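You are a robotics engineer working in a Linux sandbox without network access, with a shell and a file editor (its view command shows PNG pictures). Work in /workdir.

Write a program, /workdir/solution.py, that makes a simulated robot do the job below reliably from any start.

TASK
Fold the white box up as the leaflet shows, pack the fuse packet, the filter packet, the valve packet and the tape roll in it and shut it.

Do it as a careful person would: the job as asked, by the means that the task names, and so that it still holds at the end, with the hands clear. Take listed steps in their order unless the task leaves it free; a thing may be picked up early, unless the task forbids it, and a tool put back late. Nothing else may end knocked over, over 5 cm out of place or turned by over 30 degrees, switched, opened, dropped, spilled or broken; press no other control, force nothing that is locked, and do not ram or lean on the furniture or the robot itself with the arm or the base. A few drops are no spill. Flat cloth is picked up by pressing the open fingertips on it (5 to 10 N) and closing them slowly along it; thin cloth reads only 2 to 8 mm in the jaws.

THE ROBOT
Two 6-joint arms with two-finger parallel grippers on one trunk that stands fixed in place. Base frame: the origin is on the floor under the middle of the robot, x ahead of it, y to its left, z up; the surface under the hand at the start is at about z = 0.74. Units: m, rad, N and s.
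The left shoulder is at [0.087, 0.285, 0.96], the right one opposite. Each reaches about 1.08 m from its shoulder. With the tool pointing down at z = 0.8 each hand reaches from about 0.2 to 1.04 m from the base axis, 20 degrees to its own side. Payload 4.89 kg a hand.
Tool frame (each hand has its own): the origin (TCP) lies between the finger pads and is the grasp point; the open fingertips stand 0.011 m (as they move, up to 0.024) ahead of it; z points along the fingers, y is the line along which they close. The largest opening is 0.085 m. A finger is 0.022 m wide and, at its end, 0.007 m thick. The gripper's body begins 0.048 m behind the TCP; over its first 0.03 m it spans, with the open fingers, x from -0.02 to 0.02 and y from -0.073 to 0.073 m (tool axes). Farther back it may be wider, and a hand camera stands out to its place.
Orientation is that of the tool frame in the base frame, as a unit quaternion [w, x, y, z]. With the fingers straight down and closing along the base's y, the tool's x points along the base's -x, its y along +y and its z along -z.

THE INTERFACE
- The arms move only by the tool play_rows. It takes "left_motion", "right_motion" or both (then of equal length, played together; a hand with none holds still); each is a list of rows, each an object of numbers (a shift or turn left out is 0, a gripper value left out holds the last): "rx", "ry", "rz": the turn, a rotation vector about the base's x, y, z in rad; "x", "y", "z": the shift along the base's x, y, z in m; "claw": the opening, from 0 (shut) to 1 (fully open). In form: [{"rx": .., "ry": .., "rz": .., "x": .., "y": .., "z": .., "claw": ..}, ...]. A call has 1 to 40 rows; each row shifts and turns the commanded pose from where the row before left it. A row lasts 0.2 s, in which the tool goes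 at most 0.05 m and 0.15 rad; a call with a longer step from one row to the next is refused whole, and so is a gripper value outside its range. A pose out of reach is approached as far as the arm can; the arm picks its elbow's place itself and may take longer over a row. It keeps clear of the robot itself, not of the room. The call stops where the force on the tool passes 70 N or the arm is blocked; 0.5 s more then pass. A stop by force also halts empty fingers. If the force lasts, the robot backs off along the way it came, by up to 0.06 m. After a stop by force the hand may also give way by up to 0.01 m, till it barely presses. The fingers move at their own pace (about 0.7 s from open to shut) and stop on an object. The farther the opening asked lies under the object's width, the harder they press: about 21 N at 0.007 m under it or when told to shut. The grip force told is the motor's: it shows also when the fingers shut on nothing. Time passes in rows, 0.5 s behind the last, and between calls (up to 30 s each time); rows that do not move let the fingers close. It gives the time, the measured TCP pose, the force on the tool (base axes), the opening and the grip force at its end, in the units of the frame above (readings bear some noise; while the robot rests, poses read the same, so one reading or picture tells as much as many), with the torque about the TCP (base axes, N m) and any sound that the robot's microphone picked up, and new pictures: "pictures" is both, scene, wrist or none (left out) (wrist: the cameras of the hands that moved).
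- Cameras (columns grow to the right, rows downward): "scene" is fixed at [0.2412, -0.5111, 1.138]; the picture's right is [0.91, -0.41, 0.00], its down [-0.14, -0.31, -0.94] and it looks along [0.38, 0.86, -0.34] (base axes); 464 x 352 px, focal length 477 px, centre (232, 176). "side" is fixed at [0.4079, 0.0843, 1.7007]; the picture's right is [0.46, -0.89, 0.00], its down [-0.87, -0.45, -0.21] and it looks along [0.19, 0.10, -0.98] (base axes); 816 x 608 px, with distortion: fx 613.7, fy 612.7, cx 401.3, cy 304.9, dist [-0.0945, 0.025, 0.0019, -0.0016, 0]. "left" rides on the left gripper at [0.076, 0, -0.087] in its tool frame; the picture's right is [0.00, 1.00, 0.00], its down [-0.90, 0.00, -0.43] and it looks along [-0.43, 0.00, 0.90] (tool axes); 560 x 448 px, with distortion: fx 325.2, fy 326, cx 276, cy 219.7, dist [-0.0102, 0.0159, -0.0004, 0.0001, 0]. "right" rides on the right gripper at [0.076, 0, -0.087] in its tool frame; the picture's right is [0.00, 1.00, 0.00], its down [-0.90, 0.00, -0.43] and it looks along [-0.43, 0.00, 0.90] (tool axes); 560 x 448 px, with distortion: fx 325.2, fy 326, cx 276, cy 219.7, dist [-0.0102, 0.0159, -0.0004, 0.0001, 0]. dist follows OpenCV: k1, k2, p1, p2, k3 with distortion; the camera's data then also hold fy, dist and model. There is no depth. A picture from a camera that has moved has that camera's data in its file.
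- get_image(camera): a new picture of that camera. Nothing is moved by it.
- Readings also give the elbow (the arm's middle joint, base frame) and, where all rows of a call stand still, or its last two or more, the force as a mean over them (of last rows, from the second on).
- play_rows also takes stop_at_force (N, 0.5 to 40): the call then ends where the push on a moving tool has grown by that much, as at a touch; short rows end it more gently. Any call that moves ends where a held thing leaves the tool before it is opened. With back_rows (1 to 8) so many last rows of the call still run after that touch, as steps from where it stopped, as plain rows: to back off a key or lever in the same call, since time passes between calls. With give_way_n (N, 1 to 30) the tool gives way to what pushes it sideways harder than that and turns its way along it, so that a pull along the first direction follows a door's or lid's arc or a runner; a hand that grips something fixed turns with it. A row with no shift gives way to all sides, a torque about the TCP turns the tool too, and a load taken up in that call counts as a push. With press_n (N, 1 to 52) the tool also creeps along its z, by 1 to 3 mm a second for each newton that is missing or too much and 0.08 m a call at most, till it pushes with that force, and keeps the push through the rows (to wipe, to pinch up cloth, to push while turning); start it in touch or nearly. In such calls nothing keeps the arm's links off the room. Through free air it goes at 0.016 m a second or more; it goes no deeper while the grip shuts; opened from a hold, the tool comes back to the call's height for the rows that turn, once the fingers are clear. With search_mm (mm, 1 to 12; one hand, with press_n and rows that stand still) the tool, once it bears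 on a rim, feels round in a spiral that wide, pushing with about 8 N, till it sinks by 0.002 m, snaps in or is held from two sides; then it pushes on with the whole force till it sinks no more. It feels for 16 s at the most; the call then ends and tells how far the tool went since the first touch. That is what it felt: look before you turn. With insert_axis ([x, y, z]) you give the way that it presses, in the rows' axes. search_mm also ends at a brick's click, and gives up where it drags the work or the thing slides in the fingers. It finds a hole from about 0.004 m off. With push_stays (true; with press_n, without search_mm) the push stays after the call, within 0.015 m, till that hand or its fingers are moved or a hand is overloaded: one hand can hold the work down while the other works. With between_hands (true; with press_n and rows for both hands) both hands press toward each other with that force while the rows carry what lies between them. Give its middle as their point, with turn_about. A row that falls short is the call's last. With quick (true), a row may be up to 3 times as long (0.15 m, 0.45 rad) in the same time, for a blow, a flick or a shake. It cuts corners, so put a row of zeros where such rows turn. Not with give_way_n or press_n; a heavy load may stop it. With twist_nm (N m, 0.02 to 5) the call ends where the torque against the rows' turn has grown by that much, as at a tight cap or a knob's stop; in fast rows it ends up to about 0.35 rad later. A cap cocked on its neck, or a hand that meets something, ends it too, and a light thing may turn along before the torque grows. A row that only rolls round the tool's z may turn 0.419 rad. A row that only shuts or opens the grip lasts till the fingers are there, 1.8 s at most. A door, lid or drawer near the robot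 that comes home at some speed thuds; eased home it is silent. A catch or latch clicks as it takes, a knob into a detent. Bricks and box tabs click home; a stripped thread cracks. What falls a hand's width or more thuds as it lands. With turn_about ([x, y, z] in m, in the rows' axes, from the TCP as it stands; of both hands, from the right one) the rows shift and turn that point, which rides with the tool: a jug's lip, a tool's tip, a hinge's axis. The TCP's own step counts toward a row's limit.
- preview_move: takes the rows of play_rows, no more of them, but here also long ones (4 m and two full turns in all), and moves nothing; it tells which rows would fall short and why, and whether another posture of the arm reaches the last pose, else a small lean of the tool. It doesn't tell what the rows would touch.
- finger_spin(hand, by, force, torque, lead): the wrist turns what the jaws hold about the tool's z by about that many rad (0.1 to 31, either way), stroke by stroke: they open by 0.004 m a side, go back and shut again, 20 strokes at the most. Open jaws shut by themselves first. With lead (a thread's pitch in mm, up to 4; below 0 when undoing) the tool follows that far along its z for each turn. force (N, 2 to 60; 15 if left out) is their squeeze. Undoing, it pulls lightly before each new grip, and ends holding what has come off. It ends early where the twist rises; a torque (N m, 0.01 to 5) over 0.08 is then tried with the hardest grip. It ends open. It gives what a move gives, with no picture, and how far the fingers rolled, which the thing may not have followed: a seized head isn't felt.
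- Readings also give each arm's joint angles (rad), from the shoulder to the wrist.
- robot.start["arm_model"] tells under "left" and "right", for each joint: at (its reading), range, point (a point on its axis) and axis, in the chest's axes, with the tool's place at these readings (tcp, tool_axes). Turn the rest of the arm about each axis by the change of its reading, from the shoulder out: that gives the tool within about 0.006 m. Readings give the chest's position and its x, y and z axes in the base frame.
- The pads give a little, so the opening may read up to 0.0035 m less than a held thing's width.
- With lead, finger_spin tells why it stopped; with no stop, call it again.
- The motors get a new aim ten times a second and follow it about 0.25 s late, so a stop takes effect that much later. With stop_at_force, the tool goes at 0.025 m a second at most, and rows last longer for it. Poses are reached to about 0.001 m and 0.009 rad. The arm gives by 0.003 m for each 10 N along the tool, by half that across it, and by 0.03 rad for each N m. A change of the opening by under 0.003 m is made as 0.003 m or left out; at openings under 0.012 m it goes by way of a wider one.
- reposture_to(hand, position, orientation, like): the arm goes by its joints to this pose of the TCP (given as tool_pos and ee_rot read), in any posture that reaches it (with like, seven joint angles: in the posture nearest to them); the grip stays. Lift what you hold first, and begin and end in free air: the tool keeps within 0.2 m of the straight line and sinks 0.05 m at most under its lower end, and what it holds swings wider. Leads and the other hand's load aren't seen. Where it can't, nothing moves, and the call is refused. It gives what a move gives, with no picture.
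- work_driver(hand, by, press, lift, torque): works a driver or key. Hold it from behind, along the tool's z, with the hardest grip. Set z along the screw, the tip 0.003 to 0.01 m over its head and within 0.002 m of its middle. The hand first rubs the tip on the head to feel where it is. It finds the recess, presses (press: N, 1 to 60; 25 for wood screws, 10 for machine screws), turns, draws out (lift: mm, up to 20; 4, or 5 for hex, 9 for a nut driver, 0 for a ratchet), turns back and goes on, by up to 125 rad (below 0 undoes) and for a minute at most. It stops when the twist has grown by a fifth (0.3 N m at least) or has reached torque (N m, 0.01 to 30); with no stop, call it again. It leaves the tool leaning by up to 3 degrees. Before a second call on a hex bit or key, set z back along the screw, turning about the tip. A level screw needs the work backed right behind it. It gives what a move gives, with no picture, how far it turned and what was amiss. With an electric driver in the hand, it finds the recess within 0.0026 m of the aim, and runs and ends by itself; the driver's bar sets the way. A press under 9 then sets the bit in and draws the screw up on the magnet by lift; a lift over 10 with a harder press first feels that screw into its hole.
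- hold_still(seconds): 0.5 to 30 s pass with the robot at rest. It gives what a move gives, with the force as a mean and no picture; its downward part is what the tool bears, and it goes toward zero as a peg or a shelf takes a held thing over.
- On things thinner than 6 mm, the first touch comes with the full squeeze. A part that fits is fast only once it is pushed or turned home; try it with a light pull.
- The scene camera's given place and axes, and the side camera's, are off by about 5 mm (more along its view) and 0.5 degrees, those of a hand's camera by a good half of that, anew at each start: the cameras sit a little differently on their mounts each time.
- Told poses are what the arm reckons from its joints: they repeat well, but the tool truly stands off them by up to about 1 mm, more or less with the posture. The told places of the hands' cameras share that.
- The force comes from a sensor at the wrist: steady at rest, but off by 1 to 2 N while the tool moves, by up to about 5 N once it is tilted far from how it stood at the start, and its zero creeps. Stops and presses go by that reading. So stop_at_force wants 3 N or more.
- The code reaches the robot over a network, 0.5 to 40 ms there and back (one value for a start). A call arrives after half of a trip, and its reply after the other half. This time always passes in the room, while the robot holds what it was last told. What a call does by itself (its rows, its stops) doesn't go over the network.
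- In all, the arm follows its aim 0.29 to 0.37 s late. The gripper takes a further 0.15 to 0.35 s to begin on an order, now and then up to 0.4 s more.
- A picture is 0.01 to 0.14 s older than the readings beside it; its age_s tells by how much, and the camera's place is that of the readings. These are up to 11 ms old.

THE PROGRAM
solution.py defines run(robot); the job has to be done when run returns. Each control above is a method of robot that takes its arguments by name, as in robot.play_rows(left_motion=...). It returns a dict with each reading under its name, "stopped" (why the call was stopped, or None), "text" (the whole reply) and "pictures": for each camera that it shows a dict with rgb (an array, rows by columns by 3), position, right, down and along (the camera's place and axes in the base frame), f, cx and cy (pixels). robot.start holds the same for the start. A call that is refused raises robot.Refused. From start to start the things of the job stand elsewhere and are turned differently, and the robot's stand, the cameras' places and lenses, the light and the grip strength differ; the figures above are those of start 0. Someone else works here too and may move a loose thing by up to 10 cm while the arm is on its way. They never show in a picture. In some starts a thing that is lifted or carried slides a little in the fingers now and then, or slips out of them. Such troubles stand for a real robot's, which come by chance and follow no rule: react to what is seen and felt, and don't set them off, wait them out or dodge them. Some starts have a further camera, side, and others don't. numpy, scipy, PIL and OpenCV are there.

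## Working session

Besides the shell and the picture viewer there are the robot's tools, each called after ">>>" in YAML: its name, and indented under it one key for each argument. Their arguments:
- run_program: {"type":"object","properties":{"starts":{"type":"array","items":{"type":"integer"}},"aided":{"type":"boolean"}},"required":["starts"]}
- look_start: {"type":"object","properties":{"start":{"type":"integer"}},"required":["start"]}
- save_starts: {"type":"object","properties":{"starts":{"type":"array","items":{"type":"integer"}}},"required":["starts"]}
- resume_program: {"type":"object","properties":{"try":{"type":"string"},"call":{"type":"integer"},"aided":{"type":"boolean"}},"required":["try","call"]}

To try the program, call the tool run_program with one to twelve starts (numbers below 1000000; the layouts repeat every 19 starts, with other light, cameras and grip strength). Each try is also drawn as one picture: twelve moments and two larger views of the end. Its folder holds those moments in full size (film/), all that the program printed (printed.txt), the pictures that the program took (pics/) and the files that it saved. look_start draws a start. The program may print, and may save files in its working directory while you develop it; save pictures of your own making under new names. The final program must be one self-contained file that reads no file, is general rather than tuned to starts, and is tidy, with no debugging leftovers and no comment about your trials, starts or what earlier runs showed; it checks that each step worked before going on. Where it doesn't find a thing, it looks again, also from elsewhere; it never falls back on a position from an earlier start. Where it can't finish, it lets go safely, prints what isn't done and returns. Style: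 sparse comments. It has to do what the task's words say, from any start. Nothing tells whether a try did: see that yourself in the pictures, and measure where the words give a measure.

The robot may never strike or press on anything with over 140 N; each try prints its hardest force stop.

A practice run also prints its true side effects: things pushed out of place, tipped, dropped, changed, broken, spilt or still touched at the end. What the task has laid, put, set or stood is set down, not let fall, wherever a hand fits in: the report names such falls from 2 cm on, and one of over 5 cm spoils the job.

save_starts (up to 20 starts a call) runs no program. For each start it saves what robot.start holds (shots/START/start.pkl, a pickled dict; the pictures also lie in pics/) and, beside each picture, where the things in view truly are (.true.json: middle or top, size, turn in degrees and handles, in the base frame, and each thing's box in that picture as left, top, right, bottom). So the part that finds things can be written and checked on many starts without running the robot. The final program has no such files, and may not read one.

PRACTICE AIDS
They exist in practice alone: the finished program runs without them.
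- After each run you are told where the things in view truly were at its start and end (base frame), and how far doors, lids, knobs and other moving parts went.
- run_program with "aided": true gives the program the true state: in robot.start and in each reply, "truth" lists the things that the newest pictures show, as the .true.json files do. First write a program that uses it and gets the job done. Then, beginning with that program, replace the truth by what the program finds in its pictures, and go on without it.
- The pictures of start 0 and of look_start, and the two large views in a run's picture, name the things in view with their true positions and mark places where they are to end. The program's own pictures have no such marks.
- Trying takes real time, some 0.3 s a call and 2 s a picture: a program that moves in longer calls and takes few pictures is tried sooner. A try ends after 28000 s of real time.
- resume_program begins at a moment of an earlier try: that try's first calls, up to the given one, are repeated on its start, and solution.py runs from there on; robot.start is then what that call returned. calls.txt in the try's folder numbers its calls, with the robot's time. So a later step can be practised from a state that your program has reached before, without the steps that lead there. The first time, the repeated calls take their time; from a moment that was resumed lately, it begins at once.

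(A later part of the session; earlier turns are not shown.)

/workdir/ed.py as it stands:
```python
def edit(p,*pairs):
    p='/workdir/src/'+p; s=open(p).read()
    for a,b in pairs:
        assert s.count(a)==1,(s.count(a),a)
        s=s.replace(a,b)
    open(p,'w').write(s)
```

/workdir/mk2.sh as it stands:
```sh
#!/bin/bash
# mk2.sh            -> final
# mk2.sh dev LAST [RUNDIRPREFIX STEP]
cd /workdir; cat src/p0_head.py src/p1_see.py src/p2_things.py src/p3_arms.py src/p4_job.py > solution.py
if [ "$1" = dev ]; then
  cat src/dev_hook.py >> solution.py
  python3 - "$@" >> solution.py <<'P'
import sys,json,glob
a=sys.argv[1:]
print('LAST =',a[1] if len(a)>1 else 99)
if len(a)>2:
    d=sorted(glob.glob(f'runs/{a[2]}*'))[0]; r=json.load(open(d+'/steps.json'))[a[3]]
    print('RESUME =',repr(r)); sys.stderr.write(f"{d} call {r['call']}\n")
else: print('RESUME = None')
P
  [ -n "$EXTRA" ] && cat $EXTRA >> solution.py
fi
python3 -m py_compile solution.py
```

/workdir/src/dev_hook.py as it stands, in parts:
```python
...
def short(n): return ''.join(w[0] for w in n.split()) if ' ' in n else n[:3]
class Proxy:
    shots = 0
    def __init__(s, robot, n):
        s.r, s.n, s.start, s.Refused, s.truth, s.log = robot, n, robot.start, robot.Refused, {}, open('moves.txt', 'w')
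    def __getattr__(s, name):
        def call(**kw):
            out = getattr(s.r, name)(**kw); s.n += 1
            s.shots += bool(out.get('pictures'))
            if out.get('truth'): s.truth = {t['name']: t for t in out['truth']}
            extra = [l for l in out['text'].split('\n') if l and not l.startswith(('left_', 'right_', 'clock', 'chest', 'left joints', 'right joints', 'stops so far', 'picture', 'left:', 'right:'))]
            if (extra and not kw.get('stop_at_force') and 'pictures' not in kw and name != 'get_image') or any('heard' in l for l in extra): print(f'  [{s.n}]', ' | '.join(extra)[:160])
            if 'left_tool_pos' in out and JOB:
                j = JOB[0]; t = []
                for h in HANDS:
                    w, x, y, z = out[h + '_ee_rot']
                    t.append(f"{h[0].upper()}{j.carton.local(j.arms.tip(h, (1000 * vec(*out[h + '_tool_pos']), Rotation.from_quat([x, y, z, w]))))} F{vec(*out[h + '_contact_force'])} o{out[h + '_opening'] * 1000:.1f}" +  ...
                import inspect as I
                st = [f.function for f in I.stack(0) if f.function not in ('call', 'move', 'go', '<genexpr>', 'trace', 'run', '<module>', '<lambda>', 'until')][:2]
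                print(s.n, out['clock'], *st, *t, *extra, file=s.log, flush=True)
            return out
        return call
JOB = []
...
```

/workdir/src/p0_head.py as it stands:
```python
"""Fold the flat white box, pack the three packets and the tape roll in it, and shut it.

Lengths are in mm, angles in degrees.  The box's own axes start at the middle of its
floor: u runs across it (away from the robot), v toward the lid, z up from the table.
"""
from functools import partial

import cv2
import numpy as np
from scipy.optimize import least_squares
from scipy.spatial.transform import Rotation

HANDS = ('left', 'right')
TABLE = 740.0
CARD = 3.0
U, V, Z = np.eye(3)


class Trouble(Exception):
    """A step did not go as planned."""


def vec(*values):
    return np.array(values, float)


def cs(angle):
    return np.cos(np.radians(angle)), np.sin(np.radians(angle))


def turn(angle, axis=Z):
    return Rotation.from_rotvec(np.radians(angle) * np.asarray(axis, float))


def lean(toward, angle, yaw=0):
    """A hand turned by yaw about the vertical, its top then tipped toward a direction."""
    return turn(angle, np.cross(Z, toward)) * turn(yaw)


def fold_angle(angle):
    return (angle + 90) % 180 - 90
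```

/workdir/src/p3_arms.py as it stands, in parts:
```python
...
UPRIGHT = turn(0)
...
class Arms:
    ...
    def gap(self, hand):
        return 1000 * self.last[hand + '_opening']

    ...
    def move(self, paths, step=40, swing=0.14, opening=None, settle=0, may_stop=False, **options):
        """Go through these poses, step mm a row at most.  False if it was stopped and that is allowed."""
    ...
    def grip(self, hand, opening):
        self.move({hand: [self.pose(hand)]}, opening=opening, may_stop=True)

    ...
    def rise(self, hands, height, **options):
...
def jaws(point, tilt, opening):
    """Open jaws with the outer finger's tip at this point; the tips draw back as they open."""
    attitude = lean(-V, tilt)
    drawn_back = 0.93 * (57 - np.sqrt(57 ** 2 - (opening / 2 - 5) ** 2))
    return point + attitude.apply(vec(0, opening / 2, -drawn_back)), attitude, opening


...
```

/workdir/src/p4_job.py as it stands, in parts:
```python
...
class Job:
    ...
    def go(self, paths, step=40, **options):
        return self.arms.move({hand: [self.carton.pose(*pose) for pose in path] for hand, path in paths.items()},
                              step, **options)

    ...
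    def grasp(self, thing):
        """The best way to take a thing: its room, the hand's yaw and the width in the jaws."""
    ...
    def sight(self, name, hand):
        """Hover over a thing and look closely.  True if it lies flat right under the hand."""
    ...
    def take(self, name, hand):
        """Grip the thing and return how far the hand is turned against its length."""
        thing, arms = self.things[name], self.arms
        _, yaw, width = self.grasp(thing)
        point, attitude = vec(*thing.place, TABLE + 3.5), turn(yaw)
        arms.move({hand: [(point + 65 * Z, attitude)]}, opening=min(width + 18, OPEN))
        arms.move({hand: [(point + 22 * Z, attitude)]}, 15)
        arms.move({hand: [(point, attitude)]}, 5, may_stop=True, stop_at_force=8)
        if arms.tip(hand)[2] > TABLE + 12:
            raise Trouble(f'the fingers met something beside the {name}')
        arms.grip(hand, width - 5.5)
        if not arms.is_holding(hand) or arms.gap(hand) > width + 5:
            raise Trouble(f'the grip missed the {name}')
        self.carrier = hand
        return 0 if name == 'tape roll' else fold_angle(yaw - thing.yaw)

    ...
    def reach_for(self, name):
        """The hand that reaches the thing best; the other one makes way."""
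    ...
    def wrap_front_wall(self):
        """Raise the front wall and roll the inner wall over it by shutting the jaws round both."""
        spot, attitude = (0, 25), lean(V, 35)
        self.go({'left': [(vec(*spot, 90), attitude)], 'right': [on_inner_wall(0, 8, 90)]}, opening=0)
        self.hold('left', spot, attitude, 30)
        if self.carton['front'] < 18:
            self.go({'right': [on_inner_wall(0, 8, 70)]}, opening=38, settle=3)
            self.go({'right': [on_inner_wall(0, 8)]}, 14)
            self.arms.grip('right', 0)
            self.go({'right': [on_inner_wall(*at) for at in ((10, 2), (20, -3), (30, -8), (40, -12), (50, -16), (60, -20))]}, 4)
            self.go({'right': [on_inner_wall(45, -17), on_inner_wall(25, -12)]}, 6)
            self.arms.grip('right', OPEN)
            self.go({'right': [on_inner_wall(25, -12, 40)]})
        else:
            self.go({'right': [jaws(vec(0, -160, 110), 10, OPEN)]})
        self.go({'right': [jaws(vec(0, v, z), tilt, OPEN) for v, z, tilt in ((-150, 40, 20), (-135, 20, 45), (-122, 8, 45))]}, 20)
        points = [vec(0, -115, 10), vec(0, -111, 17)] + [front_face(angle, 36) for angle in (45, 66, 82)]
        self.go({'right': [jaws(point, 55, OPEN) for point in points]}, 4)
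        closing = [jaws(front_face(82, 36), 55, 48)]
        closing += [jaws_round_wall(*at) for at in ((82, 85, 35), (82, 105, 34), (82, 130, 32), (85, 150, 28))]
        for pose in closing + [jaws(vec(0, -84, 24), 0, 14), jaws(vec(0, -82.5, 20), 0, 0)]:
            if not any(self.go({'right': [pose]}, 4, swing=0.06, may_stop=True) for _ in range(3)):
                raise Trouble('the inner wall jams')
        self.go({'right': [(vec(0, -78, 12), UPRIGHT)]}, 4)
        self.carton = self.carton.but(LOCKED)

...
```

>>> run_program:
  starts: [4,9,15,11]
  aided: true

```text
start 4: the program ran to its end; ended at 847 s after 323 calls; force stops 0; side effects: none; picture: runs/056_start4/film.png
truly, at the start (base frame, m): white box middle [0.652, -0.004, 0.741], turned -31.0 degrees; fuse packet middle [0.827, 0.084, 0.751], turned 60.0 degrees; white box inside top [0.653, -0.003, 0.743], turned -31.0 degrees; filter packet middle [0.637, 0.329, 0.749], turned -10.0 degrees; valve packet middle [0.829, -0.042, 0.749], turned 56.0 degrees; tape roll middle [0.788, 0.168, 0.751], turned 56.0 degrees; white box inner wall middle [0.57, -0.141, 0.741], turned to -0.0 degrees (shut 90.0, open 0.0); white box wall top middle [0.584, -0.118, 0.741], turned to -0.0 degrees (shut 90.0, open 0.0); white box front wall middle [0.598, -0.095, 0.741], turned to -0.0 degrees (shut 90.0, open 0.0); white box left front ear middle [0.498, -0.037, 0.742], turned to -0.0 degrees (shut 90.0, open 0.0); white box right front ear middle [0.696, -0.156, 0.741], turned to -0.0 degrees (shut 90.0, open 0.0); white box left lid wing middle [0.67, 0.23, 0.741], turned to 0.0 degrees (shut 90.0, open 0.0); white box left back ear middle [0.608, 0.146, 0.741], turned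 to 0.0 degrees (shut 90.0, open 0.0); white box left side middle [0.553, 0.055, 0.741], turned to 0.0 degrees (shut 90.0, open 0.0); white box right side middle [0.752, -0.064, 0.741], turned to 0.0 degrees (shut 90.0, open 0.0); white box lid middle [0.759, 0.173, 0.741], turned to 0.0 degrees (shut 90.0, open 0.0)
truly, at the end (base frame, m): white box middle [0.531, -0.058, 0.741], turned 1.0 degrees; fuse packet middle [0.497, -0.025, 0.751], turned 91.0 degrees; white box inside top [0.531, -0.056, 0.743], turned 1.0 degrees; filter packet middle [0.563, -0.024, 0.752], turned 91.0 degrees; valve packet middle [0.498, -0.087, 0.752], turned 91.0 degrees; tape roll middle [0.564, -0.087, 0.751], turned 161.0 degrees; white box wall top middle [0.533, -0.136, 0.79], turned to 88.0 degrees (shut 90.0, open 0.0); white box lid middle [0.531, -0.051, 0.787], turned to 94.0 degrees (shut 90.0, open 0.0); white box front wall middle [0.533, -0.14, 0.766], turned to 89.4 degrees (shut 90.0, open 0.0); white box inner wall middle [0.533, -0.132, 0.766], turned to 91.1 degrees (shut 90.0, open 0.0); white box lid flap middle [0.532, -0.128, 0.766], turned to 85.7 degrees (shut 90.0, open 0.0); white box right front ear middle [0.594, -0.135, 0.765], turned to 89.6 degrees (shut 90.0, open 0.0); white box left front ear middle [0.471, -0.138, 0.765], turned to 89.6 degrees (shut 90.0, open 0.0); white box right lid wing middle [0.616, -0.051, 0.769], turned to 95.0 degrees (shut 90.0, open 0.0); white box left lid wing middle [0.445, -0.056, 0.769], turned to 94.0 degrees (shut 90.0, open 0.0); white box right side middle [0.622, -0.055, 0.766], turned to 91.4 degrees (shut 90.0, open 0.0)
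truly, parts that move: white box inner wall turns from 90 (shut) to 0 (open) degrees: -0 at the start, -0 to 151.4 on the way, 91.1 at the end; white box wall top turns from 90 (shut) to 0 (open) degrees: -0 at the start, -0.5 to 91.8 on the way, 88 at the end; white box front wall turns from 90 (shut) to 0 (open) degrees: -0 at the start, -0 to 90.7 on the way, 89.4 at the end; white box left front ear turns from 90 (shut) to 0 (open) degrees: -0 at the start, -68.1 to 151.2 on the way, 89.6 at the end; white box right front ear turns from 90 (shut) to 0 (open) degrees: -0 at the start, -64.9 to 153.2 on the way, 89.6 at the end; white box left lid wing turns from 90 (shut) to 0 (open) degrees: 0 at the start, 0 to 159.6 on the way, 94 at the end; white box left back ear turns from 90 (shut) to 0 (open) degrees: 0 at the start, -68.1 to 159.6 on the way, 91.2 at the end; white box left side turns from 90 (shut) to 0 (open) degrees: 0 at the start, 0 to 157.6 on the way, 91.5 at the end
#0 survey [0] t=0
   (652.0,-5.5,-30.9) true(652,-4,-31) edge 386.0 {'l': 0.0, 'r': 0.0}
#1 clear_goods [4] t=10
#2 square_blank [51] t=104
  see[72] (535.9,19.6,0.2) true(536,21,0) sup 0.79x546
   (535.9,19.6,0.2) true(536,21,0) edge 386.0 {'l': np.float64(-0.6), 'r': np.float64(-0.1)}
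#3 fold_sides [72] t=158
  see[84] (535.4,18.6,0.8) true(535,21,0) fs=92/91 ffe=-36/-34 fbe=-32 sup 0.85x598
  see[96] (532.8,21.5,3.0) true(533,23,3) ns=92/92 nfe=-40/-36 nbe=-52 sup 0.88x617
#4 fold_ears [96] t=242
  see[110] (531.9,23.0,2.8) true(532,25,2) fs=88/88 ffe=86/84 ns=90/88 nfe=86/82 sup 0.92x565
  see[124] (531.6,23.1,2.8) true(532,25,2) fs=88 fbe=92/93 ns=86/86 nbe=92/93 sup 0.88x406
#5 fold_inner_wall [124] t=339
  see[136] (529.1,19.7,3.2) true(529,22,3) inn=87/83 sup 0.82x543
#6 lock_front_wall [136] t=381
  [157] stopped in row 3 (right hand): the held thing left the tool; the commanded pose is now the measured one
Interrupted: stopped in row 3 (right hand): the held thing left the tool; the commanded pose is now the measured one
  see[160] (526.8,35.1,3.3) true(528,37,3) fro=54/49 rim=0/20 sup 0.78x432
  [173] stopped in row 3 (right hand): the held thing left the tool; the commanded pose is now the measured one
  [186] heard: click, click
  see[191] (529.5,-51.3,0.1) true(530,-49,0) fro=90/89 rim=78/90 inn=100/89 sup 0.88x511
  see[192] (529.6,-51.1,0.1) true(530,-49,0) rim=78/90 inn=100/89 sup 0.89x492
#7 crease_lid [192] t=495
  see[204] (530.8,-52.7,0.4) true(531,-50,0) rim=78/90 inn=100/89 fw=96/95 sup 0.87x509
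  see[216] (532.4,-52.0,1.9) true(532,-50,2) rim=78/90 inn=100/89 nw=94/94 sup 0.88x563
  see[228] (530.8,-52.7,1.9) true(531,-52,2) rim=78/90 inn=100/89 fla=64/63 sup 0.87x459
#8 raise_back_wall [228] t=606
  see[245] (529.7,-52.6,1.5) true(530,-53,1) rim=78/90 inn=100/89 bac=40 lid=7/4 sup 0.75x492
#9 pack [245] t=656
  [286] stopped in row 5 (right hand): the held thing left the tool; the commanded pose is now the measured one
Interrupted: stopped in row 5 (right hand): the held thing left the tool; the commanded pose is now the measured one
  see[300] (529.9,-53.5,1.6) true(530,-53,1) rim=78/90 inn=100/89 bac=50 lid=-8/4 sup 0.74x490
#10 shut [300] t=776
  see[323] (529.6,-57.6,1.6) true(531,-58,1) rim=78/88 inn=100/91 bac=89 lid=91/94 fla=72/86 sup 0.91x416
DONE 847.1

start 9: the program ran to its end; ended at 834 s after 312 calls; force stops 0; side effects: none; picture: runs/056_start9/film.png
truly, at the start (base frame, m): white box middle [0.398, 0.204, 0.741], turned -34.0 degrees; fuse packet middle [0.681, 0.279, 0.748], turned -76.0 degrees; white box inside top [0.399, 0.205, 0.743], turned -34.0 degrees; filter packet middle [0.669, 0.49, 0.749], turned 125.0 degrees; valve packet middle [0.683, 0.389, 0.749], turned -176.0 degrees; tape roll middle [0.644, 0.166, 0.748], turned 123.0 degrees; white box right front ear middle [0.434, 0.05, 0.741], turned to -0.0 degrees (shut 90.0, open 0.0); white box right side middle [0.494, 0.139, 0.741], turned to 0.0 degrees (shut 90.0, open 0.0); white box front wall middle [0.339, 0.116, 0.741], turned to -0.0 degrees (shut 90.0, open 0.0); white box wall top middle [0.324, 0.093, 0.741], turned to -0.0 degrees (shut 90.0, open 0.0); white box inner wall middle [0.309, 0.071, 0.741], turned to 0.0 degrees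 (shut 90.0, open 0.0); white box right back ear middle [0.552, 0.227, 0.741], turned to 0.0 degrees (shut 90.0, open 0.0); white box left lid wing middle [0.427, 0.436, 0.741], turned to 0.0 degrees (shut 90.0, open 0.0); white box left back ear middle [0.36, 0.355, 0.741], turned to 0.0 degrees (shut 90.0, open 0.0); white box back wall middle [0.457, 0.292, 0.741], turned to -0.0 degrees (shut 90.0, open 0.0); white box lid middle [0.513, 0.375, 0.741], turned to 0.0 degrees (shut 90.0, open 0.0)
truly, at the end (base frame, m): white box middle [0.387, -0.061, 0.741], turned 2.0 degrees; fuse packet middle [0.352, -0.026, 0.751], turned 91.0 degrees; white box inside top [0.387, -0.059, 0.743], turned 2.0 degrees; filter packet middle [0.418, -0.025, 0.752], turned -89.0 degrees; valve packet middle [0.354, -0.089, 0.752], turned -88.0 degrees; tape roll middle [0.419, -0.087, 0.751], turned -149.0 degrees; white box wall top middle [0.389, -0.139, 0.79], turned to 78.0 degrees (shut 90.0, open 0.0); white box lid middle [0.387, -0.054, 0.788], turned to 93.9 degrees (shut 90.0, open 0.0); white box inner wall middle [0.389, -0.136, 0.767], turned to 101.0 degrees (shut 90.0, open 0.0); white box front wall middle [0.389, -0.143, 0.766], turned to 89.5 degrees (shut 90.0, open 0.0); white box lid flap middle [0.389, -0.131, 0.766], turned to 85.8 degrees (shut 90.0, open 0.0); white box left front ear middle [0.327, -0.141, 0.765], turned to 89.6 degrees (shut 90.0, open 0.0); white box right front ear middle [0.451, -0.137, 0.765], turned to 89.6 degrees (shut 90.0, open 0.0); white box left lid wing middle [0.301, -0.059, 0.769], turned to 94.3 degrees (shut 90.0, open 0.0); white box right lid wing middle [0.472, -0.054, 0.769], turned to 94.8 degrees (shut 90.0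, open 0.0); white box left side middle [0.296, -0.064, 0.766], turned to 90.6 degrees (shut 90.0, open 0.0)
truly, parts that move: white box right front ear turns from 90 (shut) to 0 (open) degrees: -0 at the start, -69.9 to 156.9 on the way, 89.6 at the end; white box right side turns from 90 (shut) to 0 (open) degrees: 0 at the start, 0 to 158.1 on the way, 90.7 at the end; white box front wall turns from 90 (shut) to 0 (open) degrees: -0 at the start, -0.1 to 90.7 on the way, 89.5 at the end; white box wall top turns from 90 (shut) to 0 (open) degrees: -0 at the start, -0 to 80.6 on the way, 78 at the end; white box inner wall turns from 90 (shut) to 0 (open) degrees: 0 at the start, 0 to 153.6 on the way, 101 at the end; white box right back ear turns from 90 (shut) to 0 (open) degrees: 0 at the start, -69.8 to 156.8 on the way, 90.5 at the end; white box left lid wing turns from 90 (shut) to 0 (open) degrees: 0 at the start, 0 to 160.1 on the way, 94.3 at the end; white box left back ear turns from 90 (shut) to 0 (open) degrees: 0 at the start, -68.9 to 159.2 on the way, 90.6 at the end
#0 survey [0] t=0
   (398.1,204.6,-33.7) true(398,204,-34) edge 238.0 {'l': 0.0, 'r': 0.0}
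#1 clear_goods [4] t=12
#2 square_blank [49] t=109
  see[78] (388.9,21.1,-0.2) true(390,21,0) sup 0.78x549
   (388.9,21.1,-0.2) true(390,21,0) edge 238.0 {'l': np.float64(0.1), 'r': np.float64(-0.4)}
#3 fold_sides [78] t=179
  see[90] (388.0,21.1,0.5) true(389,21,1) fs=92/93 ffe=-39/-38 fbe=-37 sup 0.86x600
  see[102] (384.9,21.3,2.1) true(386,21,2) ns=92/92 nfe=-38/-37 nbe=-36 sup 0.89x626
#4 fold_ears [102] t=264
  see[116] (383.6,23.2,1.0) true(384,23,1) fs=88/88 ffe=86/86 ns=88/88 nfe=82/82 sup 0.91x568
  see[130] (383.8,22.8,1.0) true(384,22,1) fs=88 fbe=90/92 ns=88/88 nbe=92/93 sup 0.84x408
#5 fold_inner_wall [130] t=361
  see[142] (381.8,24.3,1.0) true(382,24,1) inn=86/84 sup 0.87x562
#6 lock_front_wall [142] t=403
  [159] stopped in row 5 (right hand): the held thing left the tool; the commanded pose is now the measured one
  [161] stopped in row 3 (right hand): the held thing left the tool; the commanded pose is now the measured one
  [175] heard: click, click
  see[180] (381.5,-50.0,-0.2) true(381,-50,0) fro=90/90 sup 0.84x514
  see[181] (381.4,-49.9,-0.2) true(381,-50,0) sup 0.84x544
#7 crease_lid [181] t=479
  see[193] (382.6,-52.5,0.2) true(383,-53,0) fw=94/95 sup 0.86x507
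  see[205] (387.9,-53.9,2.0) true(388,-54,2) nw=94/94 sup 0.85x564
  see[217] (386.7,-54.4,2.0) true(387,-56,2) fla=63/63 sup 0.80x498
#8 raise_back_wall [217] t=591
  see[234] (385.3,-54.9,1.7) true(386,-56,2) bac=40 lid=1/0 sup 0.79x504
#9 pack [234] t=641
Interrupted: the grip missed the valve packet
  see[288] (385.1,-54.6,1.6) true(386,-56,2) bac=40 lid=1/0 sup 0.74x506
#10 shut [288] t=762
  see[312] (385.2,-59.0,1.3) true(387,-61,2) bac=89 lid=91/94 fla=72/86 sup 0.91x398
DONE 834.2

start 15: the program ran to its end; ended at 812 s after 301 calls; force stops 0; side effects: none; picture: runs/056_start15/film.png
truly, at the start (base frame, m): white box middle [0.334, 0.198, 0.741], turned -15.0 degrees; fuse packet middle [0.626, 0.466, 0.748], turned 73.0 degrees; white box inside top [0.335, 0.2, 0.743], turned -15.0 degrees; filter packet middle [0.577, 0.285, 0.749], turned 83.0 degrees; valve packet middle [0.57, 0.132, 0.749], turned 140.0 degrees; tape roll middle [0.519, 0.056, 0.748], turned -116.0 degrees; white box lid flap middle [0.412, 0.49, 0.741], turned to 0.0 degrees (shut 90.0, open 0.0); white box lid middle [0.387, 0.397, 0.741], turned to 0.0 degrees (shut 90.0, open 0.0); white box left lid wing middle [0.286, 0.427, 0.741], turned to 0.0 degrees (shut 90.0, open 0.0); white box right lid wing middle [0.49, 0.373, 0.741], turned to 0.0 degrees (shut 90.0, open 0.0); white box right front ear middle [0.418, 0.065, 0.741], turned to -0.0 degrees (shut 90.0, open 0.0); box leaflet middle [0.784, 0.171, 0.873], turned -93.0 degrees; white box right side middle [0.446, 0.168, 0.741], turned to 0.0 degrees (shut 90.0, open 0.0); white box back wall middle [0.361, 0.3, 0.741], turned to -0.0 degrees (shut 90.0, open 0.0); heater bar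 middle [0.608, -0.16, 0.746], turned 0.0 degrees; white box right back ear middle [0.473, 0.27, 0.741], turned to 0.0 degrees (shut 90.0, open 0.0)
truly, at the end (base frame, m): white box middle [0.388, -0.053, 0.741], turned 2.0 degrees; fuse packet middle [0.354, -0.017, 0.751], turned 92.0 degrees; white box inside top [0.388, -0.051, 0.743], turned 2.0 degrees; filter packet middle [0.42, -0.015, 0.752], turned 91.0 degrees; valve packet middle [0.356, -0.078, 0.752], turned -89.0 degrees; tape roll middle [0.421, -0.077, 0.751], turned -21.0 degrees; white box wall top middle [0.39, -0.131, 0.79], turned to 77.2 degrees (shut 90.0, open 0.0); white box lid middle [0.387, -0.046, 0.788], turned to 93.7 degrees (shut 90.0, open 0.0); white box inner wall middle [0.39, -0.127, 0.767], turned to 101.7 degrees (shut 90.0, open 0.0); white box lid flap middle [0.39, -0.123, 0.767], turned to 86.1 degrees (shut 90.0, open 0.0); white box front wall middle [0.39, -0.134, 0.766], turned to 89.6 degrees (shut 90.0, open 0.0); white box left front ear middle [0.328, -0.133, 0.765], turned to 89.6 degrees (shut 90.0, open 0.0); white box right front ear middle [0.452, -0.129, 0.765], turned to 89.6 degrees (shut 90.0, open 0.0); white box left lid wing middle [0.302, -0.051, 0.769], turned to 94.5 degrees (shut 90.0, open 0.0); white box right lid wing middle [0.473, -0.046, 0.769], turned to 94.6 degrees (shut 90.0, open 0.0); white box left side middle [0.296, -0.055, 0.766], turned to 90.5 degrees (shut 90.0, open 0.0)
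truly, parts that move: white box lid flap turns from 90 (shut) to 0 (open) degrees: 0 at the start, 0 to 117 on the way, 86.1 at the end; white box lid turns from 90 (shut) to 0 (open) degrees: 0 at the start, -0.4 to 93.7 on the way, 93.7 at the end; white box left lid wing turns from 90 (shut) to 0 (open) degrees: 0 at the start, 0 to 160.3 on the way, 94.5 at the end; white box right lid wing turns from 90 (shut) to 0 (open) degrees: 0 at the start, 0 to 160.4 on the way, 94.6 at the end; white box right front ear turns from 90 (shut) to 0 (open) degrees: -0 at the start, -68 to 156.6 on the way, 89.6 at the end; white box right side turns from 90 (shut) to 0 (open) degrees: 0 at the start, 0 to 157.6 on the way, 90.5 at the end; white box back wall turns from 90 (shut) to 0 (open) degrees: -0 at the start, -1 to 91 on the way, 87.6 at the end; white box right back ear turns from 90 (shut) to 0 (open) degrees: 0 at the start, -68 to 158.3 on the way, 91 at the end
#0 survey [0] t=0
   (333.7,198.3,-14.9) true(334,198,-15) edge 190.0 {'l': 0.0, 'r': 0.0}
#1 clear_goods [4] t=11
#2 square_blank [51] t=106
  see[80] (390.2,20.5,-0.1) true(390,21,0) sup 0.80x569
   (390.2,20.5,-0.1) true(390,21,0) edge 190.0 {'l': np.float64(-0.1), 'r': np.float64(0.3)}
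#3 fold_sides [80] t=173
  see[92] (389.2,20.4,0.6) true(389,20,1) fs=92/92 ffe=-38/-36 fbe=-35 sup 0.86x620
  see[104] (386.0,20.6,2.1) true(386,21,2) ns=92/92 nfe=-38/-38 nbe=-42 sup 0.90x649
#4 fold_ears [104] t=257
  see[118] (385.4,22.7,1.6) true(386,23,2) fs=88/88 ffe=88/86 ns=88/88 nfe=84/82 sup 0.94x600
  see[132] (385.9,23.0,1.6) true(386,23,2) fs=88/88 fbe=92/93 ns=88 nbe=92/92 sup 0.88x468
#5 fold_inner_wall [132] t=355
  see[144] (383.7,24.2,1.9) true(384,25,2) inn=87/84 sup 0.88x564
#6 lock_front_wall [144] t=398
  [171] heard: click, click
  see[176] (385.2,-45.3,0.3) true(385,-45,0) fro=90/90 sup 0.89x531
  see[177] (385.1,-45.4,0.3) true(385,-45,0) sup 0.89x509
#7 crease_lid [177] t=468
  see[189] (385.9,-46.7,0.5) true(386,-47,0) fw=94/95 sup 0.87x466
  see[201] (389.3,-46.6,2.1) true(389,-47,2) nw=94/95 sup 0.89x499
  see[213] (387.6,-45.5,2.1) true(387,-47,2) fla=66/64 sup 0.85x470
#8 raise_back_wall [213] t=580
  see[230] (386.8,-45.5,2.1) true(387,-47,2) bac=43 lid=-1/0 sup 0.75x510
#9 pack [230] t=630
  see[277] (385.5,-46.8,1.5) true(387,-47,2) bac=40 lid=1/0 sup 0.74x511
#10 shut [277] t=740
  see[301] (388.6,-50.2,1.8) true(388,-53,2) bac=89 lid=91/94 fla=72/86 sup 0.93x390
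DONE 812.0

start 11: the program ran to its end; ended at 812 s after 308 calls; force stops 0; side effects: none; picture: runs/056_start11/film.png
truly, at the start (base frame, m): white box middle [0.609, 0.02, 0.741], turned 1.0 degrees; fuse packet middle [0.706, 0.408, 0.748], turned 111.0 degrees; white box inside top [0.608, 0.022, 0.743], turned 1.0 degrees; filter packet middle [0.801, 0.136, 0.749], turned -169.0 degrees; valve packet middle [0.747, -0.086, 0.752], turned 115.0 degrees; tape roll middle [0.82, -0.071, 0.748], turned 18.0 degrees; white box inner wall middle [0.612, -0.14, 0.741], turned to 0.0 degrees (shut 90.0, open 0.0); white box lid flap middle [0.602, 0.322, 0.741], turned to 0.0 degrees (shut 90.0, open 0.0); white box wall top middle [0.611, -0.113, 0.741], turned to 0.0 degrees (shut 90.0, open 0.0); white box front wall middle [0.611, -0.086, 0.741], turned to -0.0 degrees (shut 90.0, open 0.0); white box right lid wing middle [0.71, 0.231, 0.741], turned to 0.0 degrees (shut 90.0, open 0.0); white box left front ear middle [0.495, -0.09, 0.741], turned to -0.0 degrees (shut 90.0, open 0.0); white box lid middle [0.604, 0.226, 0.741], turned to 0.0 degrees (shut 90.0, open 0.0); white box right front ear middle [0.726, -0.085, 0.741], turned to -0.0 degrees (shut 90.0, open 0.0); white box left lid wing middle [0.499, 0.227, 0.741], turned to 0.0 degrees (shut 90.0, open 0.0); heater bar middle [0.808, -0.26, 0.746], turned 0.0 degrees
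truly, at the end (base frame, m): white box middle [0.533, -0.051, 0.741], turned 2.0 degrees; fuse packet middle [0.499, -0.019, 0.751], turned -87.0 degrees; white box inside top [0.533, -0.05, 0.743], turned 2.0 degrees; filter packet middle [0.565, -0.016, 0.752], turned -88.0 degrees; valve packet middle [0.501, -0.081, 0.752], turned -87.0 degrees; tape roll middle [0.567, -0.08, 0.751], turned 119.0 degrees; white box wall top middle [0.536, -0.13, 0.79], turned to 77.4 degrees (shut 90.0, open 0.0); white box inner wall middle [0.536, -0.126, 0.767], turned to 101.6 degrees (shut 90.0, open 0.0); white box lid middle [0.533, -0.044, 0.787], turned to 94.0 degrees (shut 90.0, open 0.0); white box front wall middle [0.536, -0.133, 0.766], turned to 89.6 degrees (shut 90.0, open 0.0); white box lid flap middle [0.535, -0.122, 0.766], turned to 85.8 degrees (shut 90.0, open 0.0); white box right front ear middle [0.598, -0.127, 0.765], turned to 89.6 degrees (shut 90.0, open 0.0); white box left front ear middle [0.474, -0.132, 0.765], turned to 89.6 degrees (shut 90.0, open 0.0); white box right lid wing middle [0.618, -0.044, 0.769], turned to 94.6 degrees (shut 90.0, open 0.0); white box left lid wing middle [0.447, -0.05, 0.769], turned to 94.2 degrees (shut 90.0, open 0.0); white box right side middle [0.624, -0.048, 0.766], turned to 90.6 degrees (shut 90.0, open 0.0)
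truly, parts that move: white box inner wall turns from 90 (shut) to 0 (open) degrees: 0 at the start, 0 to 151.7 on the way, 101.6 at the end; white box lid flap turns from 90 (shut) to 0 (open) degrees: 0 at the start, 0 to 114.1 on the way, 85.8 at the end; white box wall top turns from 90 (shut) to 0 (open) degrees: 0 at the start, 0 to 80 on the way, 77.4 at the end; white box front wall turns from 90 (shut) to 0 (open) degrees: -0 at the start, -0 to 90.7 on the way, 89.6 at the end; white box right lid wing turns from 90 (shut) to 0 (open) degrees: 0 at the start, 0 to 160.5 on the way, 94.6 at the end; white box left front ear turns from 90 (shut) to 0 (open) degrees: -0 at the start, -64.6 to 146 on the way, 89.6 at the end; white box lid turns from 90 (shut) to 0 (open) degrees: 0 at the start, -0.6 to 94 on the way, 94 at the end; white box right front ear turns from 90 (shut) to 0 (open) degrees: -0 at the start, -66.3 to 159.8 on the way, 89.6 at the end
#0 survey [0] t=0
   (609.1,19.3,1.4) true(609,20,1) edge 386.0 {'l': 0.0, 'r': 0.0}
#1 clear_goods [4] t=11
  [22] stopped in row 2 (right hand): the held thing left the tool; the commanded pose is now the measured one
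Interrupted: stopped in row 2 (right hand): the held thing left the tool; the commanded pose is now the measured one
  [29] stopped in row 2 (right hand): the held thing left the tool; the commanded pose is now the measured one
Interrupted: stopped in row 2 (right hand): the held thing left the tool; the commanded pose is now the measured one
#2 square_blank [65] t=126
  see[86] (536.3,19.5,0.1) true(536,21,0) sup 0.79x512
   (536.3,19.5,0.1) true(536,21,0) edge 386.0 {'l': np.float64(0.1), 'r': np.float64(0.0)}
#3 fold_sides [86] t=175
  see[98] (536.2,18.5,0.8) true(536,19,0) fs=92/92 ffe=-36/-35 fbe=-34 sup 0.86x524
  see[110] (533.8,20.6,2.7) true(533,22,2) ns=90/91 nfe=-36/-34 nbe=-20 sup 0.89x613
#4 fold_ears [110] t=259
  see[124] (531.9,23.1,1.6) true(531,24,1) fs=90/89 ffe=90/87 ns=90/89 nfe=82/79 sup 0.91x540
  see[138] (531.2,22.6,1.6) true(531,23,1) fs=88/87 fbe=92/93 ns=88 nbe=92/93 sup 0.87x434
#5 fold_inner_wall [138] t=355
  see[150] (530.0,19.6,1.8) true(530,21,2) inn=88/83 sup 0.80x583
#6 lock_front_wall [150] t=398
  [168] stopped in row 3 (right hand): the held thing left the tool; the commanded pose is now the measured one
  [178] heard: click, click
  see[183] (531.2,-46.9,0.4) true(531,-46,0) fro=90/90 sup 0.89x497
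  see[184] (531.1,-46.5,0.3) true(531,-46,0) sup 0.88x470
#7 crease_lid [184] t=468
  see[196] (532.3,-48.1,0.6) true(532,-47,1) fw=94/95 sup 0.88x450
  see[208] (535.4,-46.8,2.3) true(535,-46,2) nw=94/94 sup 0.88x496
  see[220] (533.8,-45.5,2.6) true(533,-47,2) fla=66/63 sup 0.84x474
#8 raise_back_wall [220] t=579
  see[237] (532.7,-45.7,2.5) true(532,-47,2) bac=45 lid=-4/0 sup 0.73x518
#9 pack [237] t=630
  see[284] (532.9,-46.7,2.4) true(532,-47,2) bac=40 lid=1/0 sup 0.79x517
#10 shut [284] t=737
  see[308] (531.9,-50.3,2.1) true(533,-51,2) bac=89 lid=91/94 fla=72/86 sup 0.90x395
DONE 811.9
```

```bash
cd /workdir && for x in "11 19 35" "4 282 290" "4 153 158"; do set -- $x; echo "== $1"; awk -v a=$2 -v b=$3 '$1>a && $1<=b' runs/056_start$1/moves.txt | sed 's/wrap_front_wall roll/W/; s/press_tabs_home roll/P/; s/  */ /g; s/ L\[.* R\[/ R[/' | cut -c1-140; done; for s in 4 9 15 11; do grep "grip take" runs/056_start$s/moves.txt | grep -o "o[0-9.]*g[0-9]*" | tr '\n' ' '; echo; done
```

```text
== 11
20 44.7 take fetch R[209.7 -93.8 3.5] F[-0.1 -0.5 0.8] o62.0
21 46.0 grip take R[209.7 -93.8 3.6] F[ 0. -0.6 1.2] o41.5g18
22 47.3 rise set_down R[209.5 -94. 31.8] F[-0.7 0.3 0.1] o38.1g0 stopped in row 2 (right hand): the held thing left the tool; the commanded 
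23 49.1 rise let_go R[209.3 -93.9 100.4] F[-0.1 -0.5 0.4] o38.1
24 51.2 look sight R[209.3 -93.9 100.3] F[-0.5 -0.5 0.2] o85.3g0
25 52.7 take fetch R[ 209.6 -103.2 68.4] F[-0.9 -0.3 0.5] o62.3g0
26 53.9 take fetch R[ 209.7 -103.2 26. ] F[ 0. -0.3 0.3] o62.3
27 55.6 take fetch R[ 209.4 -103.2 3.6] F[-0.5 0.2 0.9] o62.3
28 56.8 grip take R[ 209.6 -103.4 3.9] F[-0.7 -0.3 1.3] o41.8g19
29 58.2 rise set_down R[ 209.6 -103.5 31.9] F[-0.4 -0.3 0.1] o38.4 stopped in row 2 (right hand): the held thing left the tool; the commande
30 60.1 rise let_go R[ 209.3 -103.6 99.7] F[-0.3 -0.6 0.2] o38.4g0
31 62.1 look sight R[ 209.3 -103.3 99.8] F[-0.4 -0.8 0. ] o85.3
32 63.6 take fetch R[ 208.4 -109.3 68.7] F[-0.6 0.2 1. ] o62.3
33 64.9 take fetch R[ 208. -109. 25.4] F[0. 0. 0.2] o62.3g0
34 66.5 take fetch R[ 208.1 -108.9 3.2] F[-0.8 -0.5 0.7] o62.3g0
35 67.7 grip take R[ 208.1 -108.9 3.3] F[-0.9 -0.4 0.8] o41.8g18
== 4
283 746.1 take fetch R[ 1. -217. 4.1] F[ 1. 0.5 -0.2] o62.4g0
284 747.3 grip take R[ 1.1 -217. 4.2] F[ 0.8 0.1 -0.2] o42.8g19
285 748.3 rise set_down R[ 0.5 -217. 32. ] F[ 0.5 0.6 -0.9] o42.8g18
286 749.6 set_down stow R[ 11. -190. 32.] F[ 0.2 0.1 -0.2] o38.9g0 stopped in row 5 (right hand): the held thing left the tool; the commande
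287 751.4 rise let_go R[ 11.3 -190. 99.9] F[0.1 0.9 0.2] o38.9g0
288 753.5 look sight R[ 11.4 -190. 100.2] F[ 0.4 1.3 -0.9] o85.2g0
289 754.9 take fetch R[ 3.2 -211.6 68.6] F[0.8 0.4 0.5] o62.4g0
290 756.2 take fetch R[ 3.7 -211.3 25.6] F[1. 0.6 0.8] o62.4g0
== 4
154 421.7 W R[ -0.6 -72.9 40.2] F[-5.8 5.8 20.7] o27.6g24
155 423.0 W R[ -0.8 -72.4 39.8] F[-9.3 8. 34.7] o28.1g25
156 424.4 W R[ -0.7 -71.2 37.7] F[-9.3 25.1 36.1] o26.4g22
157 425.9 W R[ 0.5 -73.8 19.1] F[-0.5 -1.9 0.9] o12.0g28 stopped in row 3 (right hand): the held thing left the tool; the commanded pose is 
158 427.1 grip let_go R[ 0.7 -72.8 20.3] F[0.6 1.2 0.3] o34.0g0
o85.2g0 o35.5g16 o34.3g16 o45.6g0 o42.8g17 o45.6g0 o39.1g13 o45.6g0 o84.8g0 o34.3g16 o84.8g0 o39.1g15 o35.2g16 o84.8g0 o42.8g19 o84.8g0 o41.5g18 
o42.9g20 o34.6g12 o35.5g12 o85.1g0 o39.7g12 o85.1g0 o34.6g12 o39.7g11 o30.7g0 o85.1g0 o35.5g12 o42.2g20 
o85.1g0 o40.9g19 o35.6g16 o39.3g17 o34.3g17 o45.5g0 o85.1g0 o34.3g17 o85.1g0 o39.6g16 o85.1g0 o35.6g17 o85.1g0 o40.9g19 
o85.3g0 o36.0g15 o41.5g18 o41.8g19 o85.3g0 o41.8g18 o39.1g13 o34.4g14 o34.4g14 o85.3g0 o39.1g12 o85.3g0 o35.7g14 o85.3g0 o41.8g18 
```

```bash
cd /workdir && cat > x.py <<'E'
def griptest(self):
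    arms = self.arms; name = 'tape roll'; out = []
    for k in range(15):
        under = (5.5, 10, 44)[k % 3]
        hand = self.reach_for(name); self.sight(name, hand); thing = self.things[name]
        _, yaw, width = self.grasp(thing)
        point, attitude = vec(*thing.place, TABLE + 3.5), turn(yaw)
        arms.move({hand: [(point + 22 * Z, attitude)]}, 15, opening=62)
        arms.move({hand: [(point, attitude)]}, 5, may_stop=True, stop_at_force=8)
        arms.grip(hand, width - under); g = f"{under}:{arms.gap(hand):.1f}/{arms.last[hand + '_grasp_force']:.0f}"
        ok = arms.move({hand: [(point + 28 * Z, attitude)]}, 15, may_stop=True) and arms.move({hand: [(point + vec(-60, 0, 28), attitude), (point + vec(-2, 0, 28), attitude)]}, 30, may_stop=True)
        out.append(g + (' ok' if ok else ' LOST'))
        arms.move({hand: [(point - 2 * U, attitude)]}, 8, may_stop=True) if ok else None
        arms.grip(hand, 60); arms.rise([hand], 100)
    print(*out, sep='; ')
STEPS = STEPS[:1] + (('', griptest),)
E
EXTRA=x.py ./mk2.sh dev 99
```

```text
(no output)
```

>>> run_program:
  starts: [11,4]
  aided: true

```text
start 11: the program ran to its end; ended at 210 s after 140 calls; force stops 0; side effects: none; picture: runs/057_start11/film.png
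truly, at the start (base frame, m): white box middle [0.609, 0.02, 0.741], turned 1.0 degrees; fuse packet middle [0.706, 0.408, 0.748], turned 111.0 degrees; white box inside top [0.608, 0.022, 0.743], turned 1.0 degrees; filter packet middle [0.801, 0.136, 0.749], turned -169.0 degrees; valve packet middle [0.747, -0.086, 0.752], turned 115.0 degrees; tape roll middle [0.82, -0.071, 0.748], turned 18.0 degrees; white box inner wall middle [0.612, -0.14, 0.741], turned to 0.0 degrees (shut 90.0, open 0.0); white box lid flap middle [0.602, 0.322, 0.741], turned to 0.0 degrees (shut 90.0, open 0.0); white box wall top middle [0.611, -0.113, 0.741], turned to 0.0 degrees (shut 90.0, open 0.0); white box front wall middle [0.611, -0.086, 0.741], turned to -0.0 degrees (shut 90.0, open 0.0); white box right lid wing middle [0.71, 0.231, 0.741], turned to 0.0 degrees (shut 90.0, open 0.0); white box left front ear middle [0.495, -0.09, 0.741], turned to -0.0 degrees (shut 90.0, open 0.0); white box lid middle [0.604, 0.226, 0.741], turned to 0.0 degrees (shut 90.0, open 0.0); white box right front ear middle [0.726, -0.085, 0.741], turned to -0.0 degrees (shut 90.0, open 0.0); white box left lid wing middle [0.499, 0.227, 0.741], turned to 0.0 degrees (shut 90.0, open 0.0); heater bar middle [0.808, -0.26, 0.746], turned 0.0 degrees
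truly, at the end (base frame, m): white box middle [0.609, 0.02, 0.741], turned 1.0 degrees; fuse packet middle [0.706, 0.408, 0.748], turned 111.0 degrees; white box inside top [0.608, 0.022, 0.743], turned 1.0 degrees; filter packet middle [0.801, 0.136, 0.749], turned -169.0 degrees; valve packet middle [0.747, -0.086, 0.752], turned 115.0 degrees; tape roll middle [0.79, -0.05, 0.748], turned 23.0 degrees; white box right front ear middle [0.726, -0.085, 0.741], turned to -0.0 degrees (shut 90.0, open 0.0); white box right side middle [0.724, 0.022, 0.741], turned to -0.0 degrees (shut 90.0, open 0.0); white box front wall middle [0.611, -0.086, 0.741], turned to -0.0 degrees (shut 90.0, open 0.0); white box right back ear middle [0.722, 0.128, 0.741], turned to 0.0 degrees (shut 90.0, open 0.0); white box wall top middle [0.611, -0.113, 0.741], turned to 0.0 degrees (shut 90.0, open 0.0); box leaflet middle [0.997, 0.059, 0.873], turned -87.0 degrees; white box inner wall middle [0.612, -0.14, 0.741], turned to 0.0 degrees (shut 90.0, open 0.0); heater bar middle [0.808, -0.26, 0.746], turned 0.0 degrees; drip tray middle [0.808, -0.305, 0.747], turned 0.0 degrees; white box back wall middle [0.606, 0.126, 0.741], turned to -0.0 degrees (shut 90.0, open 0.0)
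truly, parts that move: white box inner wall turns from 90 (shut) to 0 (open) degrees: 0 at the start, 0 to 0 on the way, 0 at the end; white box lid flap turns from 90 (shut) to 0 (open) degrees: 0 at the start, 0 to 0 on the way, 0 at the end; white box wall top turns from 90 (shut) to 0 (open) degrees: 0 at the start, 0 to 0 on the way, 0 at the end; white box front wall turns from 90 (shut) to 0 (open) degrees: -0 at the start, -0 to -0 on the way, -0 at the end; white box right lid wing turns from 90 (shut) to 0 (open) degrees: 0 at the start, 0 to 0 on the way, 0 at the end; white box left front ear turns from 90 (shut) to 0 (open) degrees: -0 at the start, -0 to -0 on the way, -0 at the end; white box lid turns from 90 (shut) to 0 (open) degrees: 0 at the start, 0 to 0 on the way, 0 at the end; white box right front ear turns from 90 (shut) to 0 (open) degrees: -0 at the start, -0 to -0 on the way, -0 at the end
#0 survey [0] t=0
   (609.0,19.3,1.4) true(609,20,1) edge 386.0 {'l': 0.0, 'r': 0.0}
#1 griptest [4] t=11
  tra[78] (array([802.2, -57.6]), 61, True, np.False_) ([0.805, -0.059, 0.748], 23.0, 0)
  tra[87] (array([800.1, -56.6]), -59, True, np.False_) ([0.803, -0.057, 0.748], 23.0, 0)
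5.5:41.5/18 ok; 10:41.2/20 ok; 44:40.9/32 ok; 5.5:40.9/18 ok; 10:40.9/18 ok; 44:40.9/32 ok; 5.5:40.3/18 ok; 10:40.9/19 ok; 44:40.3/32 ok; 5.5:40.9/18 ok; 10:40.3/19 ok; 44:40.3/32 ok; 5.5:40.3/18 ok; 10:40.9/19 ok; 44:40.3/32 ok
DONE 210.1

start 4: the program ran to its end; ended at 209 s after 138 calls; force stops 0; side effects: none; picture: runs/057_start4/film.png
truly, at the start (base frame, m): white box middle [0.652, -0.004, 0.741], turned -31.0 degrees; fuse packet middle [0.827, 0.084, 0.751], turned 60.0 degrees; white box inside top [0.653, -0.003, 0.743], turned -31.0 degrees; filter packet middle [0.637, 0.329, 0.749], turned -10.0 degrees; valve packet middle [0.829, -0.042, 0.749], turned 56.0 degrees; tape roll middle [0.788, 0.168, 0.751], turned 56.0 degrees; white box inner wall middle [0.57, -0.141, 0.741], turned to -0.0 degrees (shut 90.0, open 0.0); white box wall top middle [0.584, -0.118, 0.741], turned to -0.0 degrees (shut 90.0, open 0.0); white box front wall middle [0.598, -0.095, 0.741], turned to -0.0 degrees (shut 90.0, open 0.0); white box left front ear middle [0.498, -0.037, 0.742], turned to -0.0 degrees (shut 90.0, open 0.0); white box right front ear middle [0.696, -0.156, 0.741], turned to -0.0 degrees (shut 90.0, open 0.0); white box left lid wing middle [0.67, 0.23, 0.741], turned to 0.0 degrees (shut 90.0, open 0.0); white box left back ear middle [0.608, 0.146, 0.741], turned to 0.0 degrees (shut 90.0, open 0.0); white box left side middle [0.553, 0.055, 0.741], turned to 0.0 degrees (shut 90.0, open 0.0); white box right side middle [0.752, -0.064, 0.741], turned to 0.0 degrees (shut 90.0, open 0.0); white box lid middle [0.759, 0.173, 0.741], turned to 0.0 degrees (shut 90.0, open 0.0)
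truly, at the end (base frame, m): white box middle [0.652, -0.004, 0.742], turned -31.0 degrees; fuse packet middle [0.827, 0.084, 0.752], turned 60.0 degrees; white box inside top [0.653, -0.003, 0.743], turned -31.0 degrees; filter packet middle [0.637, 0.329, 0.749], turned -10.0 degrees; valve packet middle [0.829, -0.042, 0.749], turned 56.0 degrees; tape roll middle [0.764, 0.177, 0.751], turned 67.0 degrees; white box lid middle [0.759, 0.173, 0.741], turned to 0.0 degrees (shut 90.0, open 0.0); white box lid flap middle [0.808, 0.255, 0.742], turned to 0.1 degrees (shut 90.0, open 0.0); white box right lid wing middle [0.851, 0.121, 0.742], turned to 0.1 degrees (shut 90.0, open 0.0); white box back wall middle [0.707, 0.086, 0.742], turned to -0.0 degrees (shut 90.0, open 0.0); white box left lid wing middle [0.67, 0.23, 0.742], turned to 0.0 degrees (shut 90.0, open 0.0); white box right back ear middle [0.806, 0.026, 0.742], turned to 0.0 degrees (shut 90.0, open 0.0); white box left back ear middle [0.608, 0.146, 0.742], turned to -0.0 degrees (shut 90.0, open 0.0); box leaflet middle [1.002, 0.152, 0.873], turned -95.0 degrees; white box right side middle [0.752, -0.064, 0.742], turned to 0.0 degrees (shut 90.0, open 0.0); white box left side middle [0.553, 0.055, 0.742], turned to -0.0 degrees (shut 90.0, open 0.0)
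truly, parts that move: white box inner wall turns from 90 (shut) to 0 (open) degrees: -0 at the start, -0 to -0 on the way, -0 at the end; white box wall top turns from 90 (shut) to 0 (open) degrees: -0 at the start, -0 to -0 on the way, -0 at the end; white box front wall turns from 90 (shut) to 0 (open) degrees: -0 at the start, -0 to -0 on the way, -0 at the end; white box left front ear turns from 90 (shut) to 0 (open) degrees: -0 at the start, -0 to -0 on the way, -0 at the end; white box right front ear turns from 90 (shut) to 0 (open) degrees: -0 at the start, -0 to -0 on the way, -0 at the end; white box left lid wing turns from 90 (shut) to 0 (open) degrees: 0 at the start, 0 to 0 on the way, 0 at the end; white box left back ear turns from 90 (shut) to 0 (open) degrees: 0 at the start, 0 to 0 on the way, -0 at the end; white box left side turns from 90 (shut) to 0 (open) degrees: 0 at the start, 0 to 0 on the way, -0 at the end
#0 survey [0] t=0
   (652.0,-5.3,-30.9) true(652,-4,-31) edge 386.0 {'l': 0.0, 'r': 0.0}
#1 griptest [4] t=10
  [37] stopped in row 2 (left hand): the held thing left the tool; the commanded pose is now the measured one
5.5:43.2/19 ok; 10:42.8/28 ok; 44:42.8/28 ok; 5.5:42.4/19 LOST; 10:41.3/21 ok; 44:40.8/28 ok; 5.5:40.8/19 ok; 10:40.8/22 ok; 44:40.4/27 ok; 5.5:40.8/16 ok; 10:40.4/22 ok; 44:40.4/27 ok; 5.5:40.4/16 ok; 10:40.8/22 ok; 44:40.8/28 ok
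DONE 208.7
```

```bash
cd /workdir && python3 - <<'E'
from ed import edit
edit('p4_job.py',("arms.grip(hand, width - 5.5)","arms.grip(hand, width - (11 if name == 'tape roll' else 5.5))"),
("""        for pose in closing + [jaws(vec(0, -84, 24), 0, 14), jaws(vec(0, -82.5, 20), 0, 0)]:
""","""        closing += [jaws(vec(0, -84, 24), 0, 14), jaws(vec(0, -82.5, 20), 0, 0), (vec(0, -78, 12), UPRIGHT, 0)]
        for pose in closing:
"""),("""        self.go({'right': [(vec(0, -78, 12), UPRIGHT)]}, 4)
""",""))
s=open('src/dev_hook.py').read()
s=s.replace("class Proxy:","""_print = print; LOG = open('log.txt', 'w'); SEEN = []
def print(*a, **k):
    if 'file' in k: return _print(*a, **k)
    _print(*a, file=LOG, flush=True); t = str(a[0])
    if t.startswith('#'): SEEN.append(0)
    elif t.startswith('  see[') and SEEN: SEEN[-1] += 1
    if not t.startswith(('#', '  ')) or 'crack' in str(a) or 'thud' in str(a): _print(*a, *([f'[{JOB[0].arms.robot.n}]'] if JOB else []), *([SEEN] if t.startswith(('DONE', 'STOP')) else []))
class Proxy:""")
open('src/dev_hook.py','w').write(s)
E
./mk2.sh dev 99
```

```text
(no output)
```

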